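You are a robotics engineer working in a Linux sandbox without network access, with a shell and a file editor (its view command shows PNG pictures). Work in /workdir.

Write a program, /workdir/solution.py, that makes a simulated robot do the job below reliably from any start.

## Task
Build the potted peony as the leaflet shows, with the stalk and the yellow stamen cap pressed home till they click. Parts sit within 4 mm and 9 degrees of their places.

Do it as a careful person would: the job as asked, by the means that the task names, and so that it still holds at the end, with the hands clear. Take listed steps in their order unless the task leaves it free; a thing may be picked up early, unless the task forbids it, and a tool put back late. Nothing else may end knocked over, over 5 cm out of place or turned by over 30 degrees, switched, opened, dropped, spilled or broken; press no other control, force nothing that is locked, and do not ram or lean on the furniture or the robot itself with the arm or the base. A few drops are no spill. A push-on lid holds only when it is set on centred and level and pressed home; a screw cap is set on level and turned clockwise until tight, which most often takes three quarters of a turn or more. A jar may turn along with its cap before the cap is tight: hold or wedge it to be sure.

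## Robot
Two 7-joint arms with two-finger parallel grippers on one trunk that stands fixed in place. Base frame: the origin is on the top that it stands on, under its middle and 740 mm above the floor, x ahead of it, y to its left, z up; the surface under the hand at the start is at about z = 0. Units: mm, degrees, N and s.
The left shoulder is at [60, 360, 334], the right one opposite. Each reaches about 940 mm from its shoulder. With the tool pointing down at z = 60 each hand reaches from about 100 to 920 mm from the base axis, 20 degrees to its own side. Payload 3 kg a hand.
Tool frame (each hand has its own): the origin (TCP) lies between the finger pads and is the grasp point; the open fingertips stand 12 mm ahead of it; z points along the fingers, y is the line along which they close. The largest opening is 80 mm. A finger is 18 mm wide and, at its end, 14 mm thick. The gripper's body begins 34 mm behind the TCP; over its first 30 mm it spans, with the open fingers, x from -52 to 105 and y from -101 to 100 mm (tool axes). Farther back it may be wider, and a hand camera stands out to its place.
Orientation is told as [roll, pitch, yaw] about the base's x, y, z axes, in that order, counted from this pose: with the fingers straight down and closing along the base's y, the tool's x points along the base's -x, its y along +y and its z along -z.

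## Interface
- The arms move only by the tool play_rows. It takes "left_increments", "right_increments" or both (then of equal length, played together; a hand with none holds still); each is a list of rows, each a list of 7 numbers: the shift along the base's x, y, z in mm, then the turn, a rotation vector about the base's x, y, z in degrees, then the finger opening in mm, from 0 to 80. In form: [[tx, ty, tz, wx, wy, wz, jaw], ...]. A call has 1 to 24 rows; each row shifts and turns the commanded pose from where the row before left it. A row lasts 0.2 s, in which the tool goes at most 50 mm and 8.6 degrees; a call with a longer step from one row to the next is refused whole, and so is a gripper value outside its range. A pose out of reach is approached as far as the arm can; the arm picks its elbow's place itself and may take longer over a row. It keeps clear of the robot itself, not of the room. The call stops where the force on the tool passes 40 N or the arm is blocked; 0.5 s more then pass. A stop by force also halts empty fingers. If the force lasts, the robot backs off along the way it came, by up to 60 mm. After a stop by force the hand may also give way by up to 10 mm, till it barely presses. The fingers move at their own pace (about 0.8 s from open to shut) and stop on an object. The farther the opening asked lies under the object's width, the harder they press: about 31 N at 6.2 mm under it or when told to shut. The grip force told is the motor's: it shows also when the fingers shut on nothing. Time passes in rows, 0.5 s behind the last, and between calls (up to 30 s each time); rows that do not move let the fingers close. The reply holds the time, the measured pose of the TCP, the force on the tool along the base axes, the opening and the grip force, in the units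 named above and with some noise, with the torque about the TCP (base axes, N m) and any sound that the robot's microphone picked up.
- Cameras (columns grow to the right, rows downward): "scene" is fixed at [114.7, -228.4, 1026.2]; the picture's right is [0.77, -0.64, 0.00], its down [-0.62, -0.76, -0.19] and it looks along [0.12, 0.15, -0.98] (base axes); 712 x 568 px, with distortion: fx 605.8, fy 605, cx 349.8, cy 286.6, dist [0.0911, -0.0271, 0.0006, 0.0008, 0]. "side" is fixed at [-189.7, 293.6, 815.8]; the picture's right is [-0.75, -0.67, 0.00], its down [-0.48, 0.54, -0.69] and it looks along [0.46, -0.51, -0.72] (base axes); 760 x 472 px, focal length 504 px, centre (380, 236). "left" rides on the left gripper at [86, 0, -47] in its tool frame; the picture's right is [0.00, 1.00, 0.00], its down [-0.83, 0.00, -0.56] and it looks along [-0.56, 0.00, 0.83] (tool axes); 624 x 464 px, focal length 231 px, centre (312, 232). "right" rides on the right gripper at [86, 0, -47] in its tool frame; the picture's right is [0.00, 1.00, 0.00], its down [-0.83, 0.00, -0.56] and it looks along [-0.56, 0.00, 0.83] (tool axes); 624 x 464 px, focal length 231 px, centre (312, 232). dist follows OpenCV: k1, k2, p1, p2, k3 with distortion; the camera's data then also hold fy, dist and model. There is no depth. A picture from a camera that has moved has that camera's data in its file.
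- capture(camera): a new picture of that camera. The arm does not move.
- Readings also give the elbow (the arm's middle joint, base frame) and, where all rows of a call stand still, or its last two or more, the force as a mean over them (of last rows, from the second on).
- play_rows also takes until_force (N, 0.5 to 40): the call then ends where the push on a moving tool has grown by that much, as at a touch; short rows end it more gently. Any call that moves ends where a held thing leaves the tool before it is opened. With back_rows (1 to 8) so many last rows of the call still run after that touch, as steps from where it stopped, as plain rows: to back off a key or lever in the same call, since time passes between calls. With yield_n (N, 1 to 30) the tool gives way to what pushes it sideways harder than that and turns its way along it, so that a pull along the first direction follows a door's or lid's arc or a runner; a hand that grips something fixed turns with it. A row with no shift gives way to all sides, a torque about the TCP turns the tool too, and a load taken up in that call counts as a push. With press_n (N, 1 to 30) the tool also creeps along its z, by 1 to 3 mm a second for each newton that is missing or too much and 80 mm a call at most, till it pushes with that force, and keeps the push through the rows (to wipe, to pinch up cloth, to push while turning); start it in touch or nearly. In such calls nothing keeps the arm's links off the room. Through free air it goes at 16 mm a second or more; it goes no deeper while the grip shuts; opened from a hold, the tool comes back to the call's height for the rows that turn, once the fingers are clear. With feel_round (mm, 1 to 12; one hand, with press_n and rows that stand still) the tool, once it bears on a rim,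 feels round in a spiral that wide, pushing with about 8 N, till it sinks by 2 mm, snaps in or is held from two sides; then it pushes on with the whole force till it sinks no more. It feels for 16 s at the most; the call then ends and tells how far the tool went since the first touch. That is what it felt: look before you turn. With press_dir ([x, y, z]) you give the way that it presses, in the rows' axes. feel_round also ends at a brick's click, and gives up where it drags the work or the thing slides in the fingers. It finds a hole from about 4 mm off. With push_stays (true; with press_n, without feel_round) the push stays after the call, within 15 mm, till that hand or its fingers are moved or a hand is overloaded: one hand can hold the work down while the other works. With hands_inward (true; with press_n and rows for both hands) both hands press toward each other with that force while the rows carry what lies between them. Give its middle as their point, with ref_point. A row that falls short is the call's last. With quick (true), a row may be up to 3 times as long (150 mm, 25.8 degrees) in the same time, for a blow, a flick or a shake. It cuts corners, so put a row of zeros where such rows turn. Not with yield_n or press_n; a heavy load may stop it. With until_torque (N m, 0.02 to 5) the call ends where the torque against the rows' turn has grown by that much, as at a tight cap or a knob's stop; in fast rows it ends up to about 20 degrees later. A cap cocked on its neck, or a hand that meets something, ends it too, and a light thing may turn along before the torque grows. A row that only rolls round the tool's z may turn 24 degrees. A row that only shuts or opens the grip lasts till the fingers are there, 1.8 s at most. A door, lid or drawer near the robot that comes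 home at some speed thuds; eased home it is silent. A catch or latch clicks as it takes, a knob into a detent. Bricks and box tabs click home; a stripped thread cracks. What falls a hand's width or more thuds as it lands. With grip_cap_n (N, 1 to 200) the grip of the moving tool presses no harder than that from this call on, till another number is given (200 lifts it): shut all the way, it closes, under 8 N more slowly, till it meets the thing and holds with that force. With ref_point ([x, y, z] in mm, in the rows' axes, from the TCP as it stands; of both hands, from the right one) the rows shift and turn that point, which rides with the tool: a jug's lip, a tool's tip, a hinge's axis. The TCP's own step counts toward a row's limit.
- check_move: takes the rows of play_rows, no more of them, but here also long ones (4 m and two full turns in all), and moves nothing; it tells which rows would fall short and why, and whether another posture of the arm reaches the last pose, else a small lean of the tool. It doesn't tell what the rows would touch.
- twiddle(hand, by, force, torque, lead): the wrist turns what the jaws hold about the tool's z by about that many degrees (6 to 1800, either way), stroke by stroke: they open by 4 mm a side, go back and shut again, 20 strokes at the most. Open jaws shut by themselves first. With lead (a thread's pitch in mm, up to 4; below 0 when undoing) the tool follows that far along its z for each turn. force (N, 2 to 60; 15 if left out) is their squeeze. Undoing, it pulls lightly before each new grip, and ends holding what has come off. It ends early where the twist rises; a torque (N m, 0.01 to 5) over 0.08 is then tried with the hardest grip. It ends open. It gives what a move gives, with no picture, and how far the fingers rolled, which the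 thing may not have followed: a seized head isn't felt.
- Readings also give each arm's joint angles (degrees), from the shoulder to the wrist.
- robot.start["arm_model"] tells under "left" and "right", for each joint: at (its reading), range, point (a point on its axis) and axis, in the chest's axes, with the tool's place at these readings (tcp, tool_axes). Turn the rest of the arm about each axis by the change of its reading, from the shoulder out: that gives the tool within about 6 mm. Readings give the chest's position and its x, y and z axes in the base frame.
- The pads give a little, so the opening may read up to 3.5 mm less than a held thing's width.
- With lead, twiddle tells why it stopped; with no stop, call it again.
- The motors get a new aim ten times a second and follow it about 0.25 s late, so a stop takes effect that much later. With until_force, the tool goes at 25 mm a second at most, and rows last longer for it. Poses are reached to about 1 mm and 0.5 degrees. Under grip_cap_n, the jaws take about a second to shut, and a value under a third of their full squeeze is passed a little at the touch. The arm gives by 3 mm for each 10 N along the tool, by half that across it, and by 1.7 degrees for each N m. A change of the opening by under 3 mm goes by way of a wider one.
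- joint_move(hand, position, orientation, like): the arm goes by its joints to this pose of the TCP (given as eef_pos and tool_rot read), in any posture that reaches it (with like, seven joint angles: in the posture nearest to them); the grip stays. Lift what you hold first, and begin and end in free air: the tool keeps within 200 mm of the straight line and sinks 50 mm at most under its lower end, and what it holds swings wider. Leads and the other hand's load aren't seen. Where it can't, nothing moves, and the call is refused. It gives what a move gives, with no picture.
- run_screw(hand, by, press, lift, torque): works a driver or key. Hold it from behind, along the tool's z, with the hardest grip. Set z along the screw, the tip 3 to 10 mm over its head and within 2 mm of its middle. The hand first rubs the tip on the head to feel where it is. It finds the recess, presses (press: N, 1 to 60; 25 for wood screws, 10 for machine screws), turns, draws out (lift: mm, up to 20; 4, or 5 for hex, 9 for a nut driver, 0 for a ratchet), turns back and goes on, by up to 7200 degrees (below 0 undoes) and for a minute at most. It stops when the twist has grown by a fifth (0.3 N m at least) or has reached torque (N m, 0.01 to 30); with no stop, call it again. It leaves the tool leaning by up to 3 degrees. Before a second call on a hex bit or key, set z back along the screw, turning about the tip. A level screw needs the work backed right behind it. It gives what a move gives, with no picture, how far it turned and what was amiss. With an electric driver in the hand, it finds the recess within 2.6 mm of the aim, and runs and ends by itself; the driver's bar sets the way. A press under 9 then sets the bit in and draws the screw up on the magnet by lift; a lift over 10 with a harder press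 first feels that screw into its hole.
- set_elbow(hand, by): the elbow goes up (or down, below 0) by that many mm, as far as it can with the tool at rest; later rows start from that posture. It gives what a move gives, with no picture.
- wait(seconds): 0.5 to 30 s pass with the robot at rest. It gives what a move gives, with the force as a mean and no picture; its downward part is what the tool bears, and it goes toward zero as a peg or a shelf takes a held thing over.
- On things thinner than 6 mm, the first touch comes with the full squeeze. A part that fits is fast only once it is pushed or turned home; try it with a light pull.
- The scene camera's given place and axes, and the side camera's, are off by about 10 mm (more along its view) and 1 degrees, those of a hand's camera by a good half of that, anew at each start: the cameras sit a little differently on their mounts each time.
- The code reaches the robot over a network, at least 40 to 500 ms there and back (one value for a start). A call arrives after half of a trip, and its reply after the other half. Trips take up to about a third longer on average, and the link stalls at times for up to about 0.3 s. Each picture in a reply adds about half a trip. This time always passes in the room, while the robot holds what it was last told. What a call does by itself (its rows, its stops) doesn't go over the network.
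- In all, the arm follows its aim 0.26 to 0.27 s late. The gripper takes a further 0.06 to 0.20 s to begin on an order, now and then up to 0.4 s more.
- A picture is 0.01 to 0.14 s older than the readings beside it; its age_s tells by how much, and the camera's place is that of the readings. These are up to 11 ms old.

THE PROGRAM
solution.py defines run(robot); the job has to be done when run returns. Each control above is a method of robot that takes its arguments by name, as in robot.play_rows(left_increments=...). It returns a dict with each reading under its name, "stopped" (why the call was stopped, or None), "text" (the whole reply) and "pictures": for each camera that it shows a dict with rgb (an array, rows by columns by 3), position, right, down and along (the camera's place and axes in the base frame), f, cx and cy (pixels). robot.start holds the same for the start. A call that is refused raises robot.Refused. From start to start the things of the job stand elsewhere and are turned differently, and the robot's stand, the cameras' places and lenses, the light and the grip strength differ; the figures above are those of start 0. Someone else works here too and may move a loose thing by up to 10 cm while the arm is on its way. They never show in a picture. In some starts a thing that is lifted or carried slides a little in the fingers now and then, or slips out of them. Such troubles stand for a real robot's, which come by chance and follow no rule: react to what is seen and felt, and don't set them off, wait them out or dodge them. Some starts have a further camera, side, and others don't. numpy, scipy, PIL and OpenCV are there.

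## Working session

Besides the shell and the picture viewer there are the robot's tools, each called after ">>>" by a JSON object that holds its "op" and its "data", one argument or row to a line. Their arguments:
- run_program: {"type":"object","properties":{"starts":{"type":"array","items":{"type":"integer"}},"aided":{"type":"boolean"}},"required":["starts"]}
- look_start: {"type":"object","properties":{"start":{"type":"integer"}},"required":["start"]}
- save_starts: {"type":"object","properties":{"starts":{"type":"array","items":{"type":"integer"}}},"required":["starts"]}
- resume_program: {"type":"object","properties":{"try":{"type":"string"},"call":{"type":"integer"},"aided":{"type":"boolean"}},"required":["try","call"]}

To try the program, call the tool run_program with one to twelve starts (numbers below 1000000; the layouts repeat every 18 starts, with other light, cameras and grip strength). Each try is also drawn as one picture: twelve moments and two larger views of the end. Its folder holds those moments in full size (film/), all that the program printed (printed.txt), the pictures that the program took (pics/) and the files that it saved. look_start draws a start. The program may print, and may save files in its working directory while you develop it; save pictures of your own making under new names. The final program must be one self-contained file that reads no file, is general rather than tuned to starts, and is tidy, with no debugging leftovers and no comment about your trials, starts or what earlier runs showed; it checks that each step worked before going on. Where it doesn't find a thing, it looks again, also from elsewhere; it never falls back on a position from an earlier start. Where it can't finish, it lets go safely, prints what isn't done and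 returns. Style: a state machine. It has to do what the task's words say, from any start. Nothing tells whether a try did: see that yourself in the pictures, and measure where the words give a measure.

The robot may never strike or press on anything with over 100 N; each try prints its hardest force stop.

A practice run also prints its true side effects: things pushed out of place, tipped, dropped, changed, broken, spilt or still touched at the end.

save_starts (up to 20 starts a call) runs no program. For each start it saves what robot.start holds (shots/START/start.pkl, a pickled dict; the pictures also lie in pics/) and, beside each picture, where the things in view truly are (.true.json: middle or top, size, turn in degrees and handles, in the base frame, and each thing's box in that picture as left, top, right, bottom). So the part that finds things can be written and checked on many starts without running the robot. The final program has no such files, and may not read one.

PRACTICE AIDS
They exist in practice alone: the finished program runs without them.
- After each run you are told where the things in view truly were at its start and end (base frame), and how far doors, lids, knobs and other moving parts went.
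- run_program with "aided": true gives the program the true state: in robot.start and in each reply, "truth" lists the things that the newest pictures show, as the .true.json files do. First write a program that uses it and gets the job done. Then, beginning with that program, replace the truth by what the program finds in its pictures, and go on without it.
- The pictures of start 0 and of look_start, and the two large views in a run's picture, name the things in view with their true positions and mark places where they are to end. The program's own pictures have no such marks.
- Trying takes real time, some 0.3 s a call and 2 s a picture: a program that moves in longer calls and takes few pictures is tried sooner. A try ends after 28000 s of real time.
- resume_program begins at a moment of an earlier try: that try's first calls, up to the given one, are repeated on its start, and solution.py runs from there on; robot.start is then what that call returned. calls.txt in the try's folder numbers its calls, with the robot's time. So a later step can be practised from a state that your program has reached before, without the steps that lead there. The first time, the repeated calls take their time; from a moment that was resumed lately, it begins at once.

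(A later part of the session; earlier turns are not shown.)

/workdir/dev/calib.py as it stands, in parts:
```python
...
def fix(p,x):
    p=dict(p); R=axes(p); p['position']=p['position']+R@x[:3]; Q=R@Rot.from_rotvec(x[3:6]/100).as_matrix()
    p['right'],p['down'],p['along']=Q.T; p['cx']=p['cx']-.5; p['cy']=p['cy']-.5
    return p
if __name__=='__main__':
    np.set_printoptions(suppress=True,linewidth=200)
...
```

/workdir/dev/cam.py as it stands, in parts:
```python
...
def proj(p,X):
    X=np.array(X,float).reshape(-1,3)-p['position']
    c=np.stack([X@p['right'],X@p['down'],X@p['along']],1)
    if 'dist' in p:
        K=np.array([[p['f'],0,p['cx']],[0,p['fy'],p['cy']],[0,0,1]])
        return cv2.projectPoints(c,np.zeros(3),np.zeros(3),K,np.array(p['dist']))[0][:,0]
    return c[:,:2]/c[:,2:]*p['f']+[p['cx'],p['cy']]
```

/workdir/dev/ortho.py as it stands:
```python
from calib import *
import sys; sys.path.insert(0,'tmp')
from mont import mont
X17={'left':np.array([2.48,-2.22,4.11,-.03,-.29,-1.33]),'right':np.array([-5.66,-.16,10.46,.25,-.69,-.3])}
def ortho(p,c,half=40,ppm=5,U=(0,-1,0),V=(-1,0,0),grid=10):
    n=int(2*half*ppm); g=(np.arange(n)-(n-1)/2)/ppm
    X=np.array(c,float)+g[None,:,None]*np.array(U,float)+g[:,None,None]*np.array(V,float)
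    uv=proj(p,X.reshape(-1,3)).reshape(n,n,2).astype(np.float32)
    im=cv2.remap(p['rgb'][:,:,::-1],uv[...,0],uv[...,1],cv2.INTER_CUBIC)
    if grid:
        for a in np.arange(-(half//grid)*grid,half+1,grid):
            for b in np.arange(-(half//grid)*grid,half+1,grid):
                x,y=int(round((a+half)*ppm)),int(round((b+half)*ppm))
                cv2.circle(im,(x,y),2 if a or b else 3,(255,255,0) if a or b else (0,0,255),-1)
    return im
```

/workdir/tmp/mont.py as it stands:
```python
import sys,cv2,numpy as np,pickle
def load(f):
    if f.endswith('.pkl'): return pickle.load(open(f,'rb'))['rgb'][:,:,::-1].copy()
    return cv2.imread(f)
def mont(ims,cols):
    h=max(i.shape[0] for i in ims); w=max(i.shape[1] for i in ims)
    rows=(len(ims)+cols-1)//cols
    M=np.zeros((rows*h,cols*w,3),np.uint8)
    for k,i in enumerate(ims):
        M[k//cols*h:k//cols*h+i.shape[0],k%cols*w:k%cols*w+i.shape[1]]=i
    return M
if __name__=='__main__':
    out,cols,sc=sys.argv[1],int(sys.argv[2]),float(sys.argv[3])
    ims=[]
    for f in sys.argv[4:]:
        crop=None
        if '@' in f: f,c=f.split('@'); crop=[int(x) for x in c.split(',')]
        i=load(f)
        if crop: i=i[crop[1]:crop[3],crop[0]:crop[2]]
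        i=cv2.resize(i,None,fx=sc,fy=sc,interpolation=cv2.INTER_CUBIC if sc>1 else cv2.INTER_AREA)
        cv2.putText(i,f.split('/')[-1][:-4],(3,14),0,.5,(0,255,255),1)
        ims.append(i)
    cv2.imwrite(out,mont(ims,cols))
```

View /workdir/tmp/a.png

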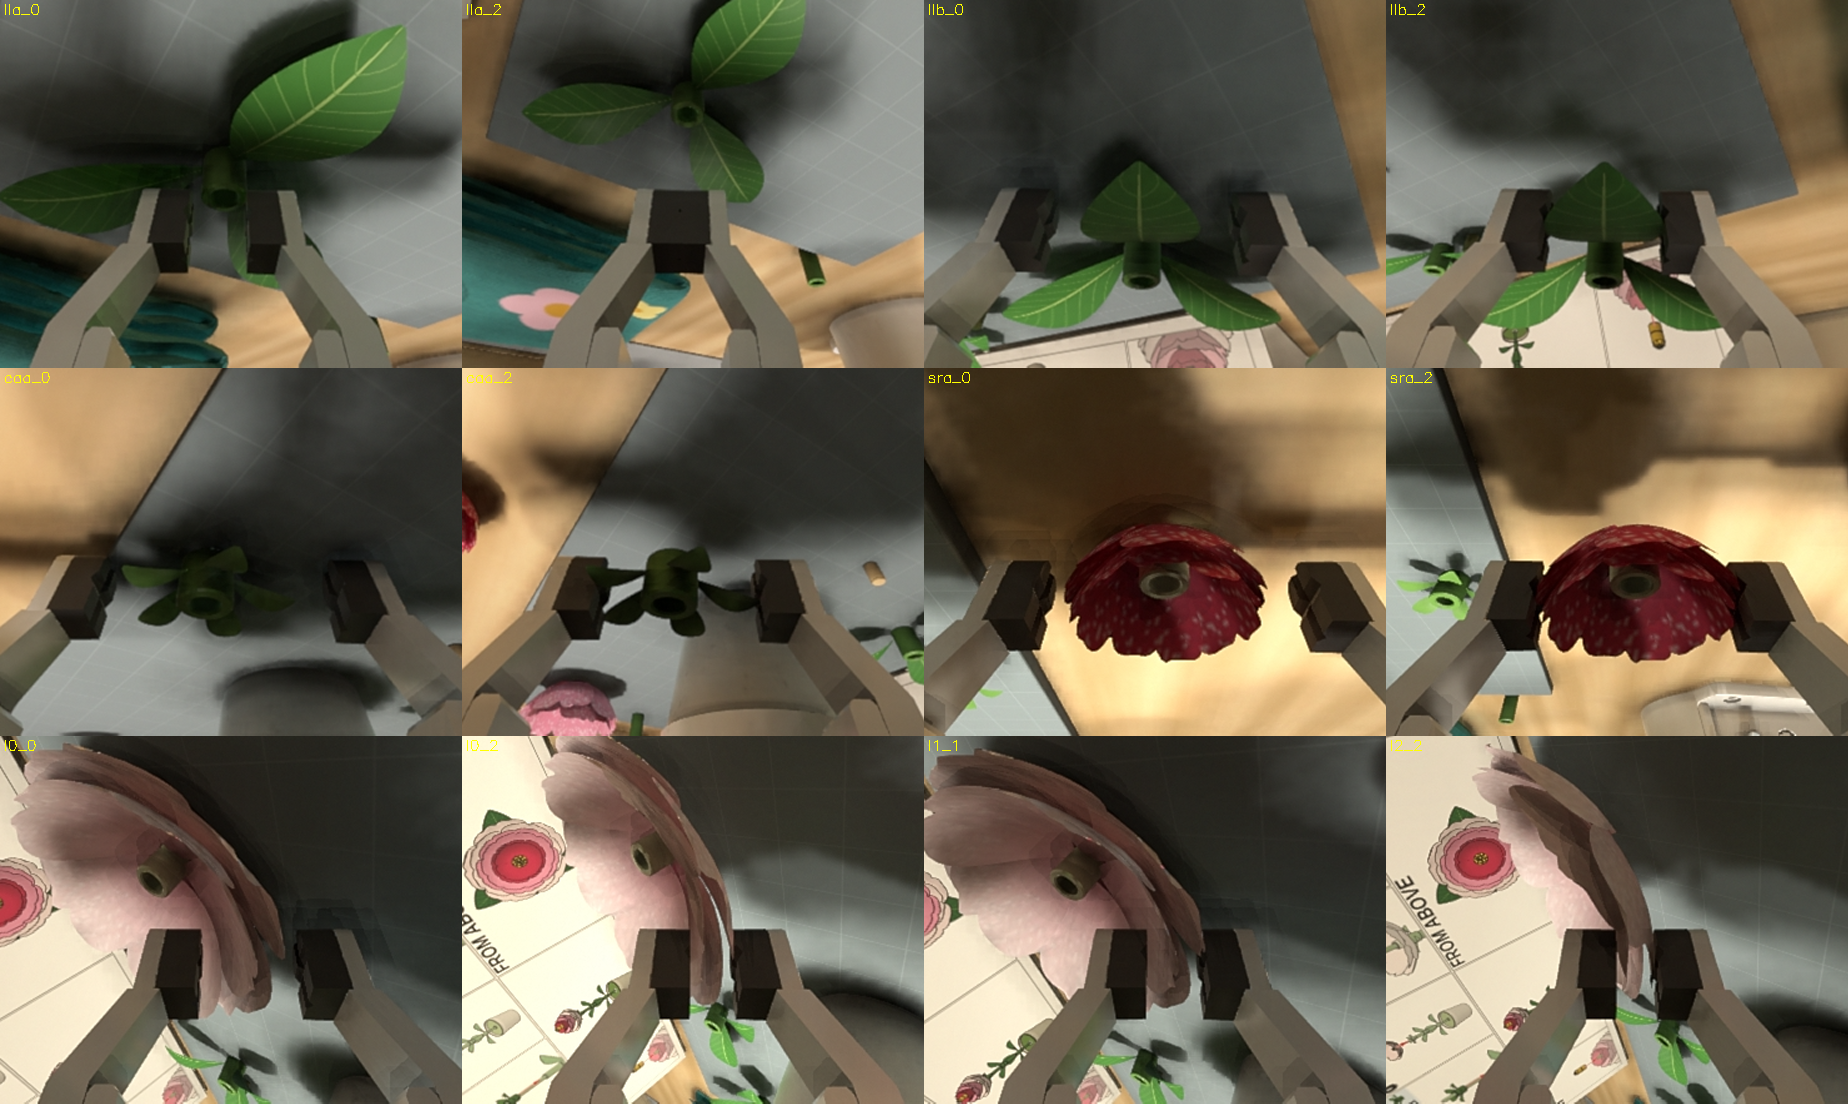

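```bash
cd /workdir && python3 - <<'EOF'
import json,glob
ab={'weighted pot':'pot','large leaf spray':'LL','small leaf spray':'SL','stem sleeve':'sv','calyx':'ca','large petal ring':'LR','medium petal ring':'MR','small petal ring':'SR','flower stalk':'st','stamen cap':'cap','peony board':'B'}
for s in range(18):
    seen={}
    for f in glob.glob(f'shots/{s}/pics/*.true.json'):
        t=json.load(open(f))
        for x in (t if isinstance(t,list) else t.get('things',t)):
            if x['name'] in ab: seen[(ab[x['name']],tuple(x['centre']))]=x
    print(s,' '.join(f"{k[0]}({k[1][0]:.0f},{k[1][1]:.0f}{'t' if x['foot_top_z'][0]<4 and k[0]!='B' else ''}{'/%d'%x['tilt'] if x['tilt']>1 else ''})" for k,x in sorted(seen.items(),key=lambda kv:list(ab.values()).index(kv[0][0]))))
EOF
python3 - <<'EOF'
import pickle
for s in (0,1,5,9):
    d=pickle.load(open(f'/workdir/shots/{s}/start.pkl','rb'))
    print(s,{k:d[k] for k in d if 'eef' in k or 'joint' in k or 'tool_rot' in k or 'chest p' in k}, {c:p['position'].round() for c,p in d['pictures'].items()})
print(d['arm_model']['left']['range'])
EOF
```

```text
0 pot(264,-161) LL(381,130) SL(242,156) sv(365,-173) sv(157,55t/90) ca(252,51) LR(296,-317) MR(112,-34t) SR(81,-156t) st(429,-299) cap(159,138t/90) B(315,-50)
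1 pot(254,36) LL(381,230) SL(165,265) sv(218,-42) sv(272,313) ca(158,148t/31) LR(385,-90) MR(210,-182) SR(96,10t) st(429,-199) cap(338,51) B(315,50)
2 pot(345,0) LL(431,180) SL(287,134) sv(333,-109) sv(135,129t) ca(459,57) LR(435,-140) MR(204,-270t/16) SR(152,-104t) st(482,-251) cap(195,137t)
3 pot(311,105) LL(453,312) SL(145,196t) sv(482,166) sv(272,194) ca(323,303) LR(435,-40) MR(373,-171) SR(251,-130) st(482,-151) cap(555,-171t) B(365,100)
4 pot(314,43) LL(381,230) SL(60,201t) sv(109,-12t) sv(261,196) ca(188,138) LR(345,-155) MR(207,-163) SR(176,21) st(432,-201) cap(346,-73)
5 pot(446,-9) LL(431,180) SL(211,237) sv(298,-20) sv(344,54) ca(288,38) LR(435,-140) MR(287,-193) SR(225,-63) st(482,-251) cap(139,-42t)
6 pot(448,93) LL(430,280) SL(290,337) sv(443,184) sv(168,74t) ca(172,242t) LR(435,-40) MR(170,-210t) SR(248,84) st(482,-151) cap(601,-142t) B(365,100)
7 pot(213,-67t/14) LL(431,180) SL(258,280t/8) sv(287,100) sv(191,110t) ca(434,2) LR(435,-140) MR(272,-276) SR(149,180t) st(481,-251) cap(306,-146)
8 pot(377,-30) LL(431,130) SL(139,96t) sv(178,190t) sv(471,228) ca(291,80) LR(435,-190) MR(300,-226) SR(184,-23t) st(482,-301) cap(287,-339t)
9 pot(345,0) LL(431,180) SL(260,256) sv(245,79) sv(429,-21) ca(250,-29) LR(435,-140) MR(219,-327t) SR(161,-10t) st(482,-251) cap(207,-136t/90)
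10 pot(196,7t/9) LL(446,142) SL(217,178) sv(312,293t/90) sv(469,-18) ca(154,-141t) LR(430,-158) MR(249,-318t) SR(319,-141) st(479,-249) cap(312,18)
11 pot(329,-6) LL(431,180) SL(255,244) sv(287,110) sv(353,-117) ca(209,-73t/4) LR(461,-144) MR(231,-200) SR(162,8t) st(479,-249) cap(374,-201) B(365,0)
12 pot(265,-97) LL(431,80) SL(168,172t) sv(182,55t) sv(418,-90) ca(293,136) LR(377,-251) MR(186,-341t) SR(208,-233t/36) st(482,-351) cap(434,-368) B(365,-100)
13 pot(433,-122) LL(431,80) SL(296,77) sv(100,61t) sv(545,-398t) ca(155,-151t) LR(151,-31t) MR(379,-263) SR(402,-360) st(482,-351) cap(265,-242) B(365,-100)
14 pot(294,33) LL(431,130) SL(139,110t) sv(257,166) sv(383,218) ca(483,-37) LR(435,-190) MR(275,-396t) SR(242,-214) st(482,-301) cap(295,-64) B(365,-50)
15 pot(297,-67) LL(431,180) SL(248,279t/11) sv(408,99) sv(443,275) ca(279,139) LR(435,-140) MR(274,-194) SR(233,-325t) st(481,-251) cap(201,-41t/90)
16 pot(377,-3) LL(381,180) SL(249,188) sv(83,214t) sv(292,71) ca(87,48t) LR(397,-128) MR(246,-134) SR(193,3) st(432,-251) cap(412,-218)
17 pot(345,0) LL(431,180) SL(462,43) sv(261,289t) sv(386,-241) ca(248,78) LR(435,-140) MR(298,-185) SR(155,8t) st(482,-251) cap(440,-233) B(365,0)
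0 {'left_eef_pos': [556.6, -60.6, 350.6], 'left_tool_rot': [0.0, 0.0, 0.0], 'left_joint angles': [33.4, 17.6, 8.0, 92.4, -2.6, 70.1, 41.9], 'right_eef_pos': [355.3, -441.5, 380.5], 'right_tool_rot': [0.0, 0.0, 0.0], 'right_joint angles': [-11.9, -46.8, -3.0, 152.3, -2.2, 74.5, -13.3], 'chest position': [0.0, -0.1, 334.1]} {'scene': array([ 115., -228., 1026.]), 'right': array([ 270., -441.,  427.]), 'left': array([472., -61., 398.]), 'side': array([-190.,  294.,  816.])}
1 {'left_eef_pos': [523.7, 411.8, 374.1], 'left_tool_rot': [0.0, 0.0, 0.0], 'left_joint angles': [-5.6, -15.7, -0.7, 129.5, -0.2, 66.2, -6.2], 'right_eef_pos': [552.7, -88.0, 279.4], 'right_tool_rot': [0.0, 0.0, 0.0], 'right_joint angles': [24.2, 5.7, 4.8, 119.5, -0.6, 54.8, 29.3], 'chest position': [0.1, -0.1, 333.8]} {'scene': array([  28.,   22., 1108.]), 'right': array([466., -88., 326.]), 'left': array([438., 412., 422.]), 'side': array([331., 719., 865.])}
5 {'left_eef_pos': [627.2, 239.6, 305.6], 'left_tool_rot': [0.0, 0.0, 0.0], 'left_joint angles': [6.9, 6.9, 5.3, 113.8, -0.7, 59.3, 12.5], 'right_eef_pos': [545.6, -263.4, 350.9], 'right_tool_rot': [0.0, 0.0, 0.0], 'right_joint angles': [6.6, -9.8, 4.5, 126.9, 0.9, 62.9, 10.6], 'chest position': [0.2, -0.0, 333.9]} {'scene': array([ 222.,   43., 1042.]), 'right': array([ 460., -262.,  397.]), 'left': array([542., 239., 353.]), 'side': array([127., 684., 689.])}
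9 {'left_eef_pos': [566.8, 209.0, 370.0], 'left_tool_rot': [0.0, 0.0, 0.0], 'left_joint angles': [12.2, -4.7, 4.3, 118.4, 0.4, 66.3, 16.3], 'right_eef_pos': [548.1, -242.8, 345.6], 'right_tool_rot': [0.0, 0.0, 0.0], 'right_joint angles': [7.9, -8.4, 5.4, 126.2, 0.9, 62.2, 12.7], 'chest position': [-0.0, -0.0, 334.0]} {'scene': array([  51., -137., 1054.]), 'right': array([ 463., -244.,  393.]), 'left': array([480., 208., 417.]), 'side': array([321., 596., 805.])}
[[-164.0, 164.0], [-99.0, 99.0], [-164.0, 164.0], [6.0, 174.0], [-164.0, 164.0], [-33.0, 179.0], [-209.0, 119.0]]
```

View /workdir/runs/010_start17/film.png

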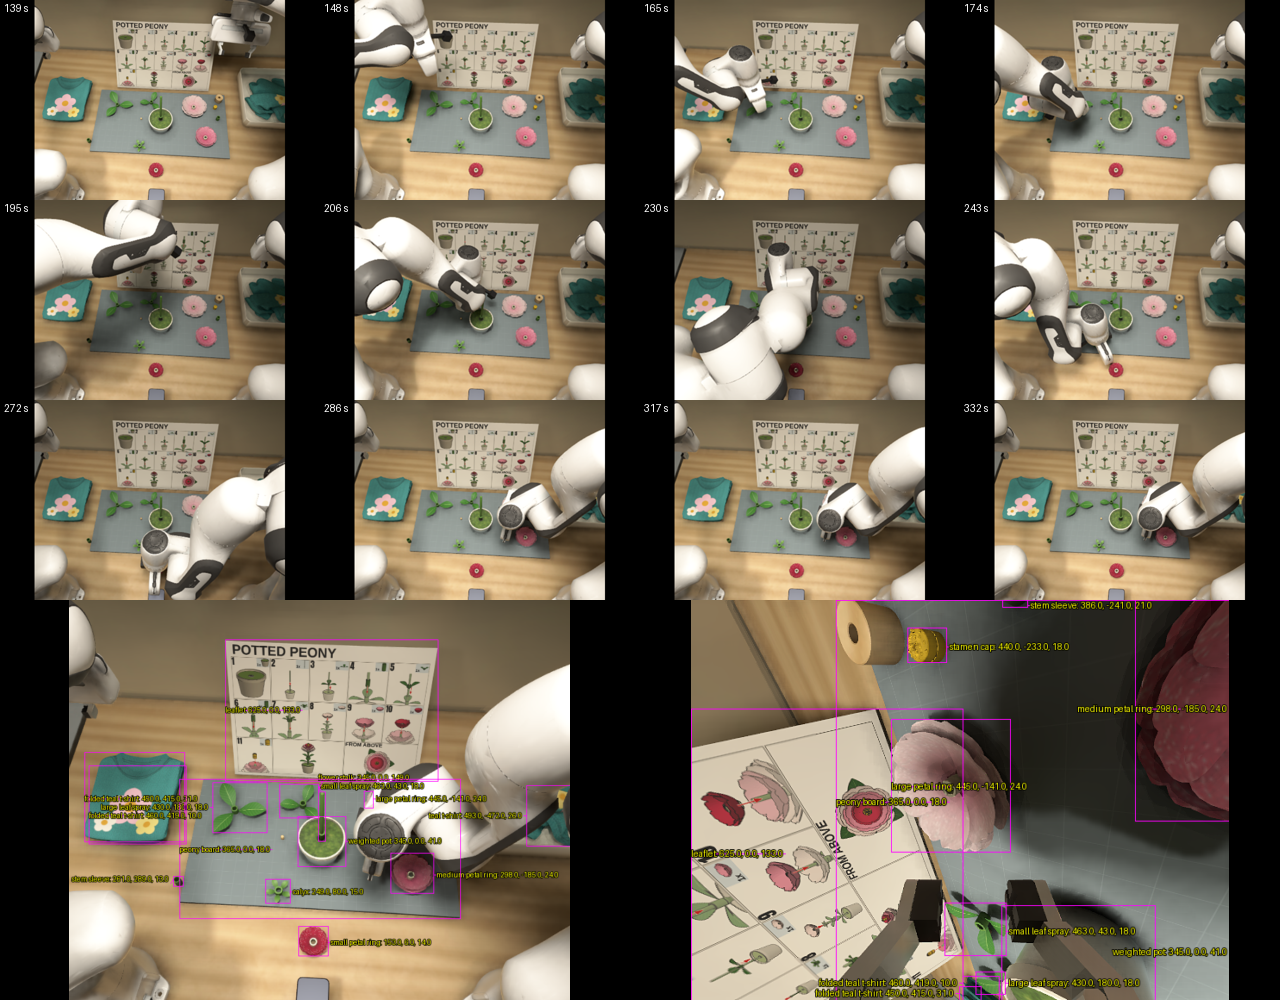

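```bash
cd /workdir; ls runs/006_start17/*.pkl runs/005_start17/*.pkl runs/007_start17/*.pkl runs/004_start17/*.pkl 2>/dev/null | sed 's/runs.//; s/.pkl//' | tr '\n' ' '; grep -n "cap(\|def \|lookat" dev/x5.py | head -40; cat runs/005_start17/calls.txt | sed -n 30,50p | cut -c1-200
```

```text
004_start17/f_14 004_start17/f_14s 004_start17/f_80 004_start17/g_135 004_start17/g_45 004_start17/g_90 004_start17/g_y+ 004_start17/mtop 004_start17/pole 004_start17/pole2 004_start17/sc1 004_start17/si1 004_start17/top1 004_start17/wall 005_start17/s0 005_start17/s1 005_start17/s2 005_start17/s2l 005_start17/s3 005_start17/s3l 005_start17/s4l 005_start17/s5 005_start17/s5l 006_start17/cal_left_0 006_start17/cal_left_1 006_start17/cal_left_2 006_start17/cal_left_3 006_start17/cal_left_4 006_start17/cal_left_5 006_start17/cal_right_0 006_start17/cal_right_1 006_start17/cal_right_2 006_start17/cal_right_3 006_start17/cal_right_4 006_start17/cal_right_5 006_start17/v_ca_0 006_start17/v_ca_1 006_start17/v_ca_2 006_start17/v_cp_0 006_start17/v_cp_1 006_start17/v_cp_2 006_start17/v_ll_0 006_start17/v_ll_1 006_start17/v_ll_2 006_start17/v_lr_0 006_start17/v_lr_1 006_start17/v_lr_2 006_start17/v_mr_0 006_start17/v_mr_1 006_start17/v_mr_2 006_start17/v_sl_0 006_start17/v_sl_1 006_start17/v_sl_2 007_start17/ca_0 007_start17/ca_2 007_start17/ca_3 007_start17/ca_4 007_start17/ca_5a 007_start17/ca_5b 007_start17/ca_6 007_start17/ca_8 007_start17/ca_9 007_start17/ll_0 007_start17/ll_2 007_start17/ll_3 007_start17/ll_4 007_start17/ll_5a 007_start17/ll_5b 007_start17/ll_6 007_start17/ll_8 007_start17/ll_9 007_start17/s1_0 007_start17/s1_2 007_start17/s1_3 007_start17/s1_4 007_start17/s1_5a 007_start17/s1_5b 007_start17/s1_6 007_start17/s1_8 007_start17/s1_9 1:def fine(b,h,p,R=None):
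5:def run(robot):
13:            jm(b,A,h,*lookat(np.array(c)*m,np.array(t)*m,np.array(up)*m)); b.rows(h,[[0]*6+[80]]); b.cap(h,f'cal_{h}_{i}')
16:    def do(h,name,p,yaw,top,op,depth,rel,tag):
21:        b.go(h,[p[0],p[1],top+60]); b.rows(h,[[0]*6+[op]]); b.cap(h,tag+'_0')
22:        b.go(h,[p[0],p[1],top+16]); fine(b,h,[p[0],p[1],top+16]); b.cap(h,tag+'_1')
26:        b.cap(h,tag+'_2')
27:        grip(b,h,0); b.cap(h,tag+'_3')
29:        jm(b,A,h,[330,sg*110,330],rpy2R([0,0,0])); b.cap(h,tag+'_4')
30:        jm(b,A,o,*lookat([330,-sg*75,290],[330,sg*110,305],[0,0,1])) if False else None
31:        jm(b,A,o,*lookat([440,-sg*65,312],[330,sg*110,312],[0,0,1]))
33:        jm(b,A,o,*lookat([345,-sg*260,260],[345,0,230],[0,0,1]))
36:        b.go(h,[t[0],t[1],z0+10]); fine(b,h,[t[0],t[1],z0]); b.cap(h,tag+'_6')
38:        b.cap(h,tag+'_7'); b.cap(o,tag+'_8')
30 29.0 s play_rows
31 30.0 s play_rows
32 30.9 s play_rows
33 31.9 s play_rows
34 32.9 s play_rows
35 33.9 s play_rows
36 34.8 s play_rows
37 35.8 s play_rows
38 36.8 s play_rows
39 37.7 s play_rows
40 38.7 s play_rows
41 39.7 s play_rows
42 40.6 s play_rows
43 41.6 s play_rows
44 41.7 s capture
45 42.7 s play_rows
46 44.3 s play_rows
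47 45.4 s play_rows
48 45.5 s capture
49 45.6 s capture
```

```bash
cd /workdir && cat dev/x5.py | sed -n 5,15p; cat > tmp/z.py <<'EOF'
import sys; sys.path[:0]=['dev','tmp']
from ortho import *
def crop(f,h,X,half=22,size=300):
    p=fix(L('runs/'+f+'.pkl'),X17[h]); uv=proj(p,X)[0]; d=(np.array(X)-p['position'])@p['along']; r=half*p['f']/d
    M=np.array([[2*r/size,0,uv[0]-r],[0,2*r/size,uv[1]-r]])
    im=cv2.warpAffine(p['rgb'][:,:,::-1],M,(size,size),flags=cv2.INTER_CUBIC|cv2.WARP_INVERSE_MAP)
    im=(255*(im/255.)**0.7).astype(np.uint8)
    cv2.putText(im,f.split('/')[1],(3,14),0,.5,(0,255,255),1); return im
if __name__=='__main__':
    ims=[crop(f'006_start17/v_cp_{i}','right',[440.5,-232.5,20]) for i in range(3)]
    ims+=[crop(f'006_start17/v_ca_{i}','left',[248.5,80.3,16],30) for i in range(3)]
    ims+=[crop(f'006_start17/v_sl_{i}','left',[451,46.9,18]) for i in range(3)]
    ims+=[crop(f'006_start17/v_lr_{i}','right',[435.5,-140,20]) for i in range(3)]
    ims+=[crop('007_start17/s1_0','right',[386,-241,22]),crop('007_start17/s1_6','right',[345,0,262],30),crop('007_start17/s1_8','left',[345,0,250],40),crop('005_start17/s2','right',[345,0,70],60),crop('005_start17/s3l','left',[345,0,70],60),crop('005_start17/s5l','left',[345,0,80],60)]
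    cv2.imwrite('tmp/a.png',mont(ims,6))
EOF
python3 tmp/z.py
```

```text
def run(robot):
    b=Bot(robot); A={h:Arm(h,robot.start) for h in('left','right')}
    b.jaw['right']=80
    b.go('right',[400,-250,400]); b.go('left',[345,260,330])
    park={'left':[400,400,380],'right':[400,-350,380]}
    for h,sg in(('left',1),('right',-1)):
        for i,(c,t,up) in enumerate([([400,100,380],[480,30,0],[1,0,0]),([330,100,330],[560,30,80],[0,0,1]),([420,200,350],[470,30,0],[.5,-1,0]),([430,20,370],[480,30,0],[.7,1,0]),([480,100,390],[450,30,0],[1,0,0]),([420,120,360],[520,30,0],[1,-.4,0])]):
            m=np.array([1,sg,1])
            jm(b,A,h,*lookat(np.array(c)*m,np.array(t)*m,np.array(up)*m)); b.rows(h,[[0]*6+[80]]); b.cap(h,f'cal_{h}_{i}')
        jm(b,A,h,park[h],rpy2R([0,0,0]))
    tip=np.array([345.7,0,254])
```

View /workdir/tmp/a.png

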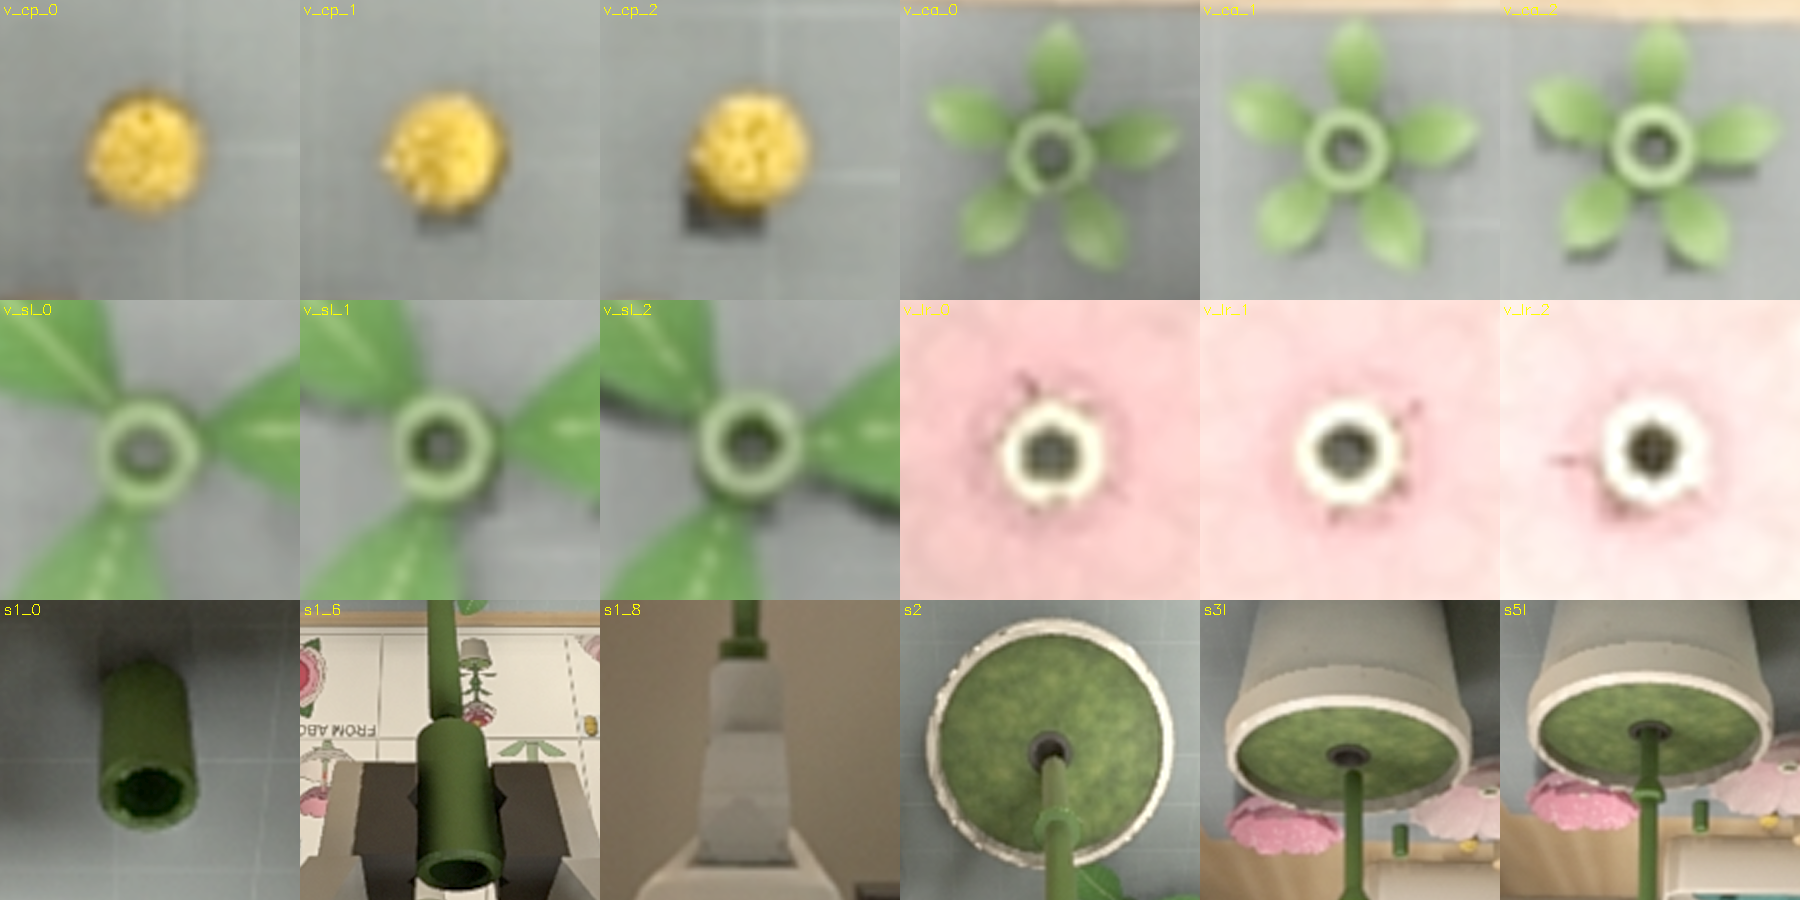

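```bash
cd /workdir && df -h . | tail -1; ls runs/010_start17/pics | head -8; cat runs/010_start17/pics/$(ls runs/010_start17/pics | grep json | head -1); echo; du -sh runs/*; python3 - <<'EOF'
import pickle
p=pickle.load(open('/workdir/runs/010_start17/l0_2.pkl','rb'))
print({k:(v if k not in('rgb','read','truth','own') else '') for k,v in p.items()}); print({k:str(v)[:200] for k,v in p['own'].items()}); print({k:str(v)[:100] for k,v in p['read'].items()})
EOF
python3 tmp/mont.py tmp/a.png 3 1 runs/004_start17/g_45.pkl runs/004_start17/g_90.pkl runs/004_start17/g_135.pkl runs/004_start17/g_y+.pkl runs/004_start17/pole.pkl runs/004_start17/wall.pkl
```

```text
/dev/vda        252G  1.8G   80G   3% /
176_left.json
176_left.png
178_left.json
178_left.png
180_left.json
180_left.png
184_left.json
184_left.png
{"position": [473.0, 121.5, 96.1], "right": [-0.8658, -0.5004, -0.0023], "down": [-0.415, 0.7154, 0.5621], "along": [-0.2796, 0.4875, -0.8272], "f": 230.8, "cx": 312.0, "cy": 232.0, "age_s": 0.089}
21M	runs/002_start0
45M	runs/003_start0
23M	runs/004_start17
17M	runs/005_start17
41M	runs/006_start17
37M	runs/007_start17
16M	runs/008_start17
30M	runs/009_start17
46M	runs/010_start17
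{'position': array([ 348.4, -206.8,  118.9]), 'right': array([-0.8563,  0.2174, -0.4684]), 'down': array([-0.0517,  0.8664,  0.4967]), 'along': array([ 0.5139,  0.4495, -0.7307]), 'f': 230.8, 'cx': 312.0, 'cy': 232.0, 'age_s': 0.096, 'rgb': '', 'read': '', 'truth': '', 'own': ''}
{'stopped': 'None', 'text': 'taken', 'taken': ''}
{'stopped': 'None', 'text': 'time: 293.7\nleft_eef_pos: [400.1, 400.2, 379.8]\nleft_tool_rot: [-0.1, 0.1, 0.0]\nleft_force: [0.3, 1.', 'time': '293.7', 'left_eef_pos': '[400.1, 400.2, 379.8]', 'left_tool_rot': '[-0.1, 0.1, 0.0]', 'left_force': '[0.3, 1.1, -0.1]', 'left_mean force': '[-0.16, -0.11, -0.04]', 'left_ft_torque': '[0.0, 0.0, 0.0]', 'left_opening': '68.0', 'left_finger_force': '0.0', 'left_joint angles': '[-14.3, -39.4, 6.3, 147.7, 4.3, 71.8, -10.8]', 'left_elbow': '[-70.5, 316.2, 630.2]', 'right_eef_pos': '[390.5, -128.6, 77.5]', 'right_tool_rot': '[-27.9, 0.1, 75.8]', 'right_force': '[1.0, -0.9, -0.3]', 'right_mean force': '[-0.11, 0.05, -0.25]', 'right_ft_torque': '[-0.03, 0.01, -0.03]', 'right_opening': '12.1', 'right_finger_force': '21.7', 'right_joint angles': '[15.9, 10.5, 17.5, 151.9, -94.9, 23.3, 47.9]', 'right_elbow': '[185.1, -300.1, 629.5]', "right joints allow a turn about the tool's z of": '[70.0, -250.0]', 'chest position': '[0.1, -0.1, 334.0]', 'chest axes': '[[1.0, 0.0, 0.0], [0.0, 1.0, 0.0], [0.0, 0.0, 1.0]]', 'hardest press of base, trunk or arm so far': '58 N', 'stops so far': '3', 'truth': "[{'name': 'weighted pot', 'centre': [345.0, 0.0, 41.0], 'size': [96.0, 91.0, 66.0], 'yaw': -90.0, 't"}
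```

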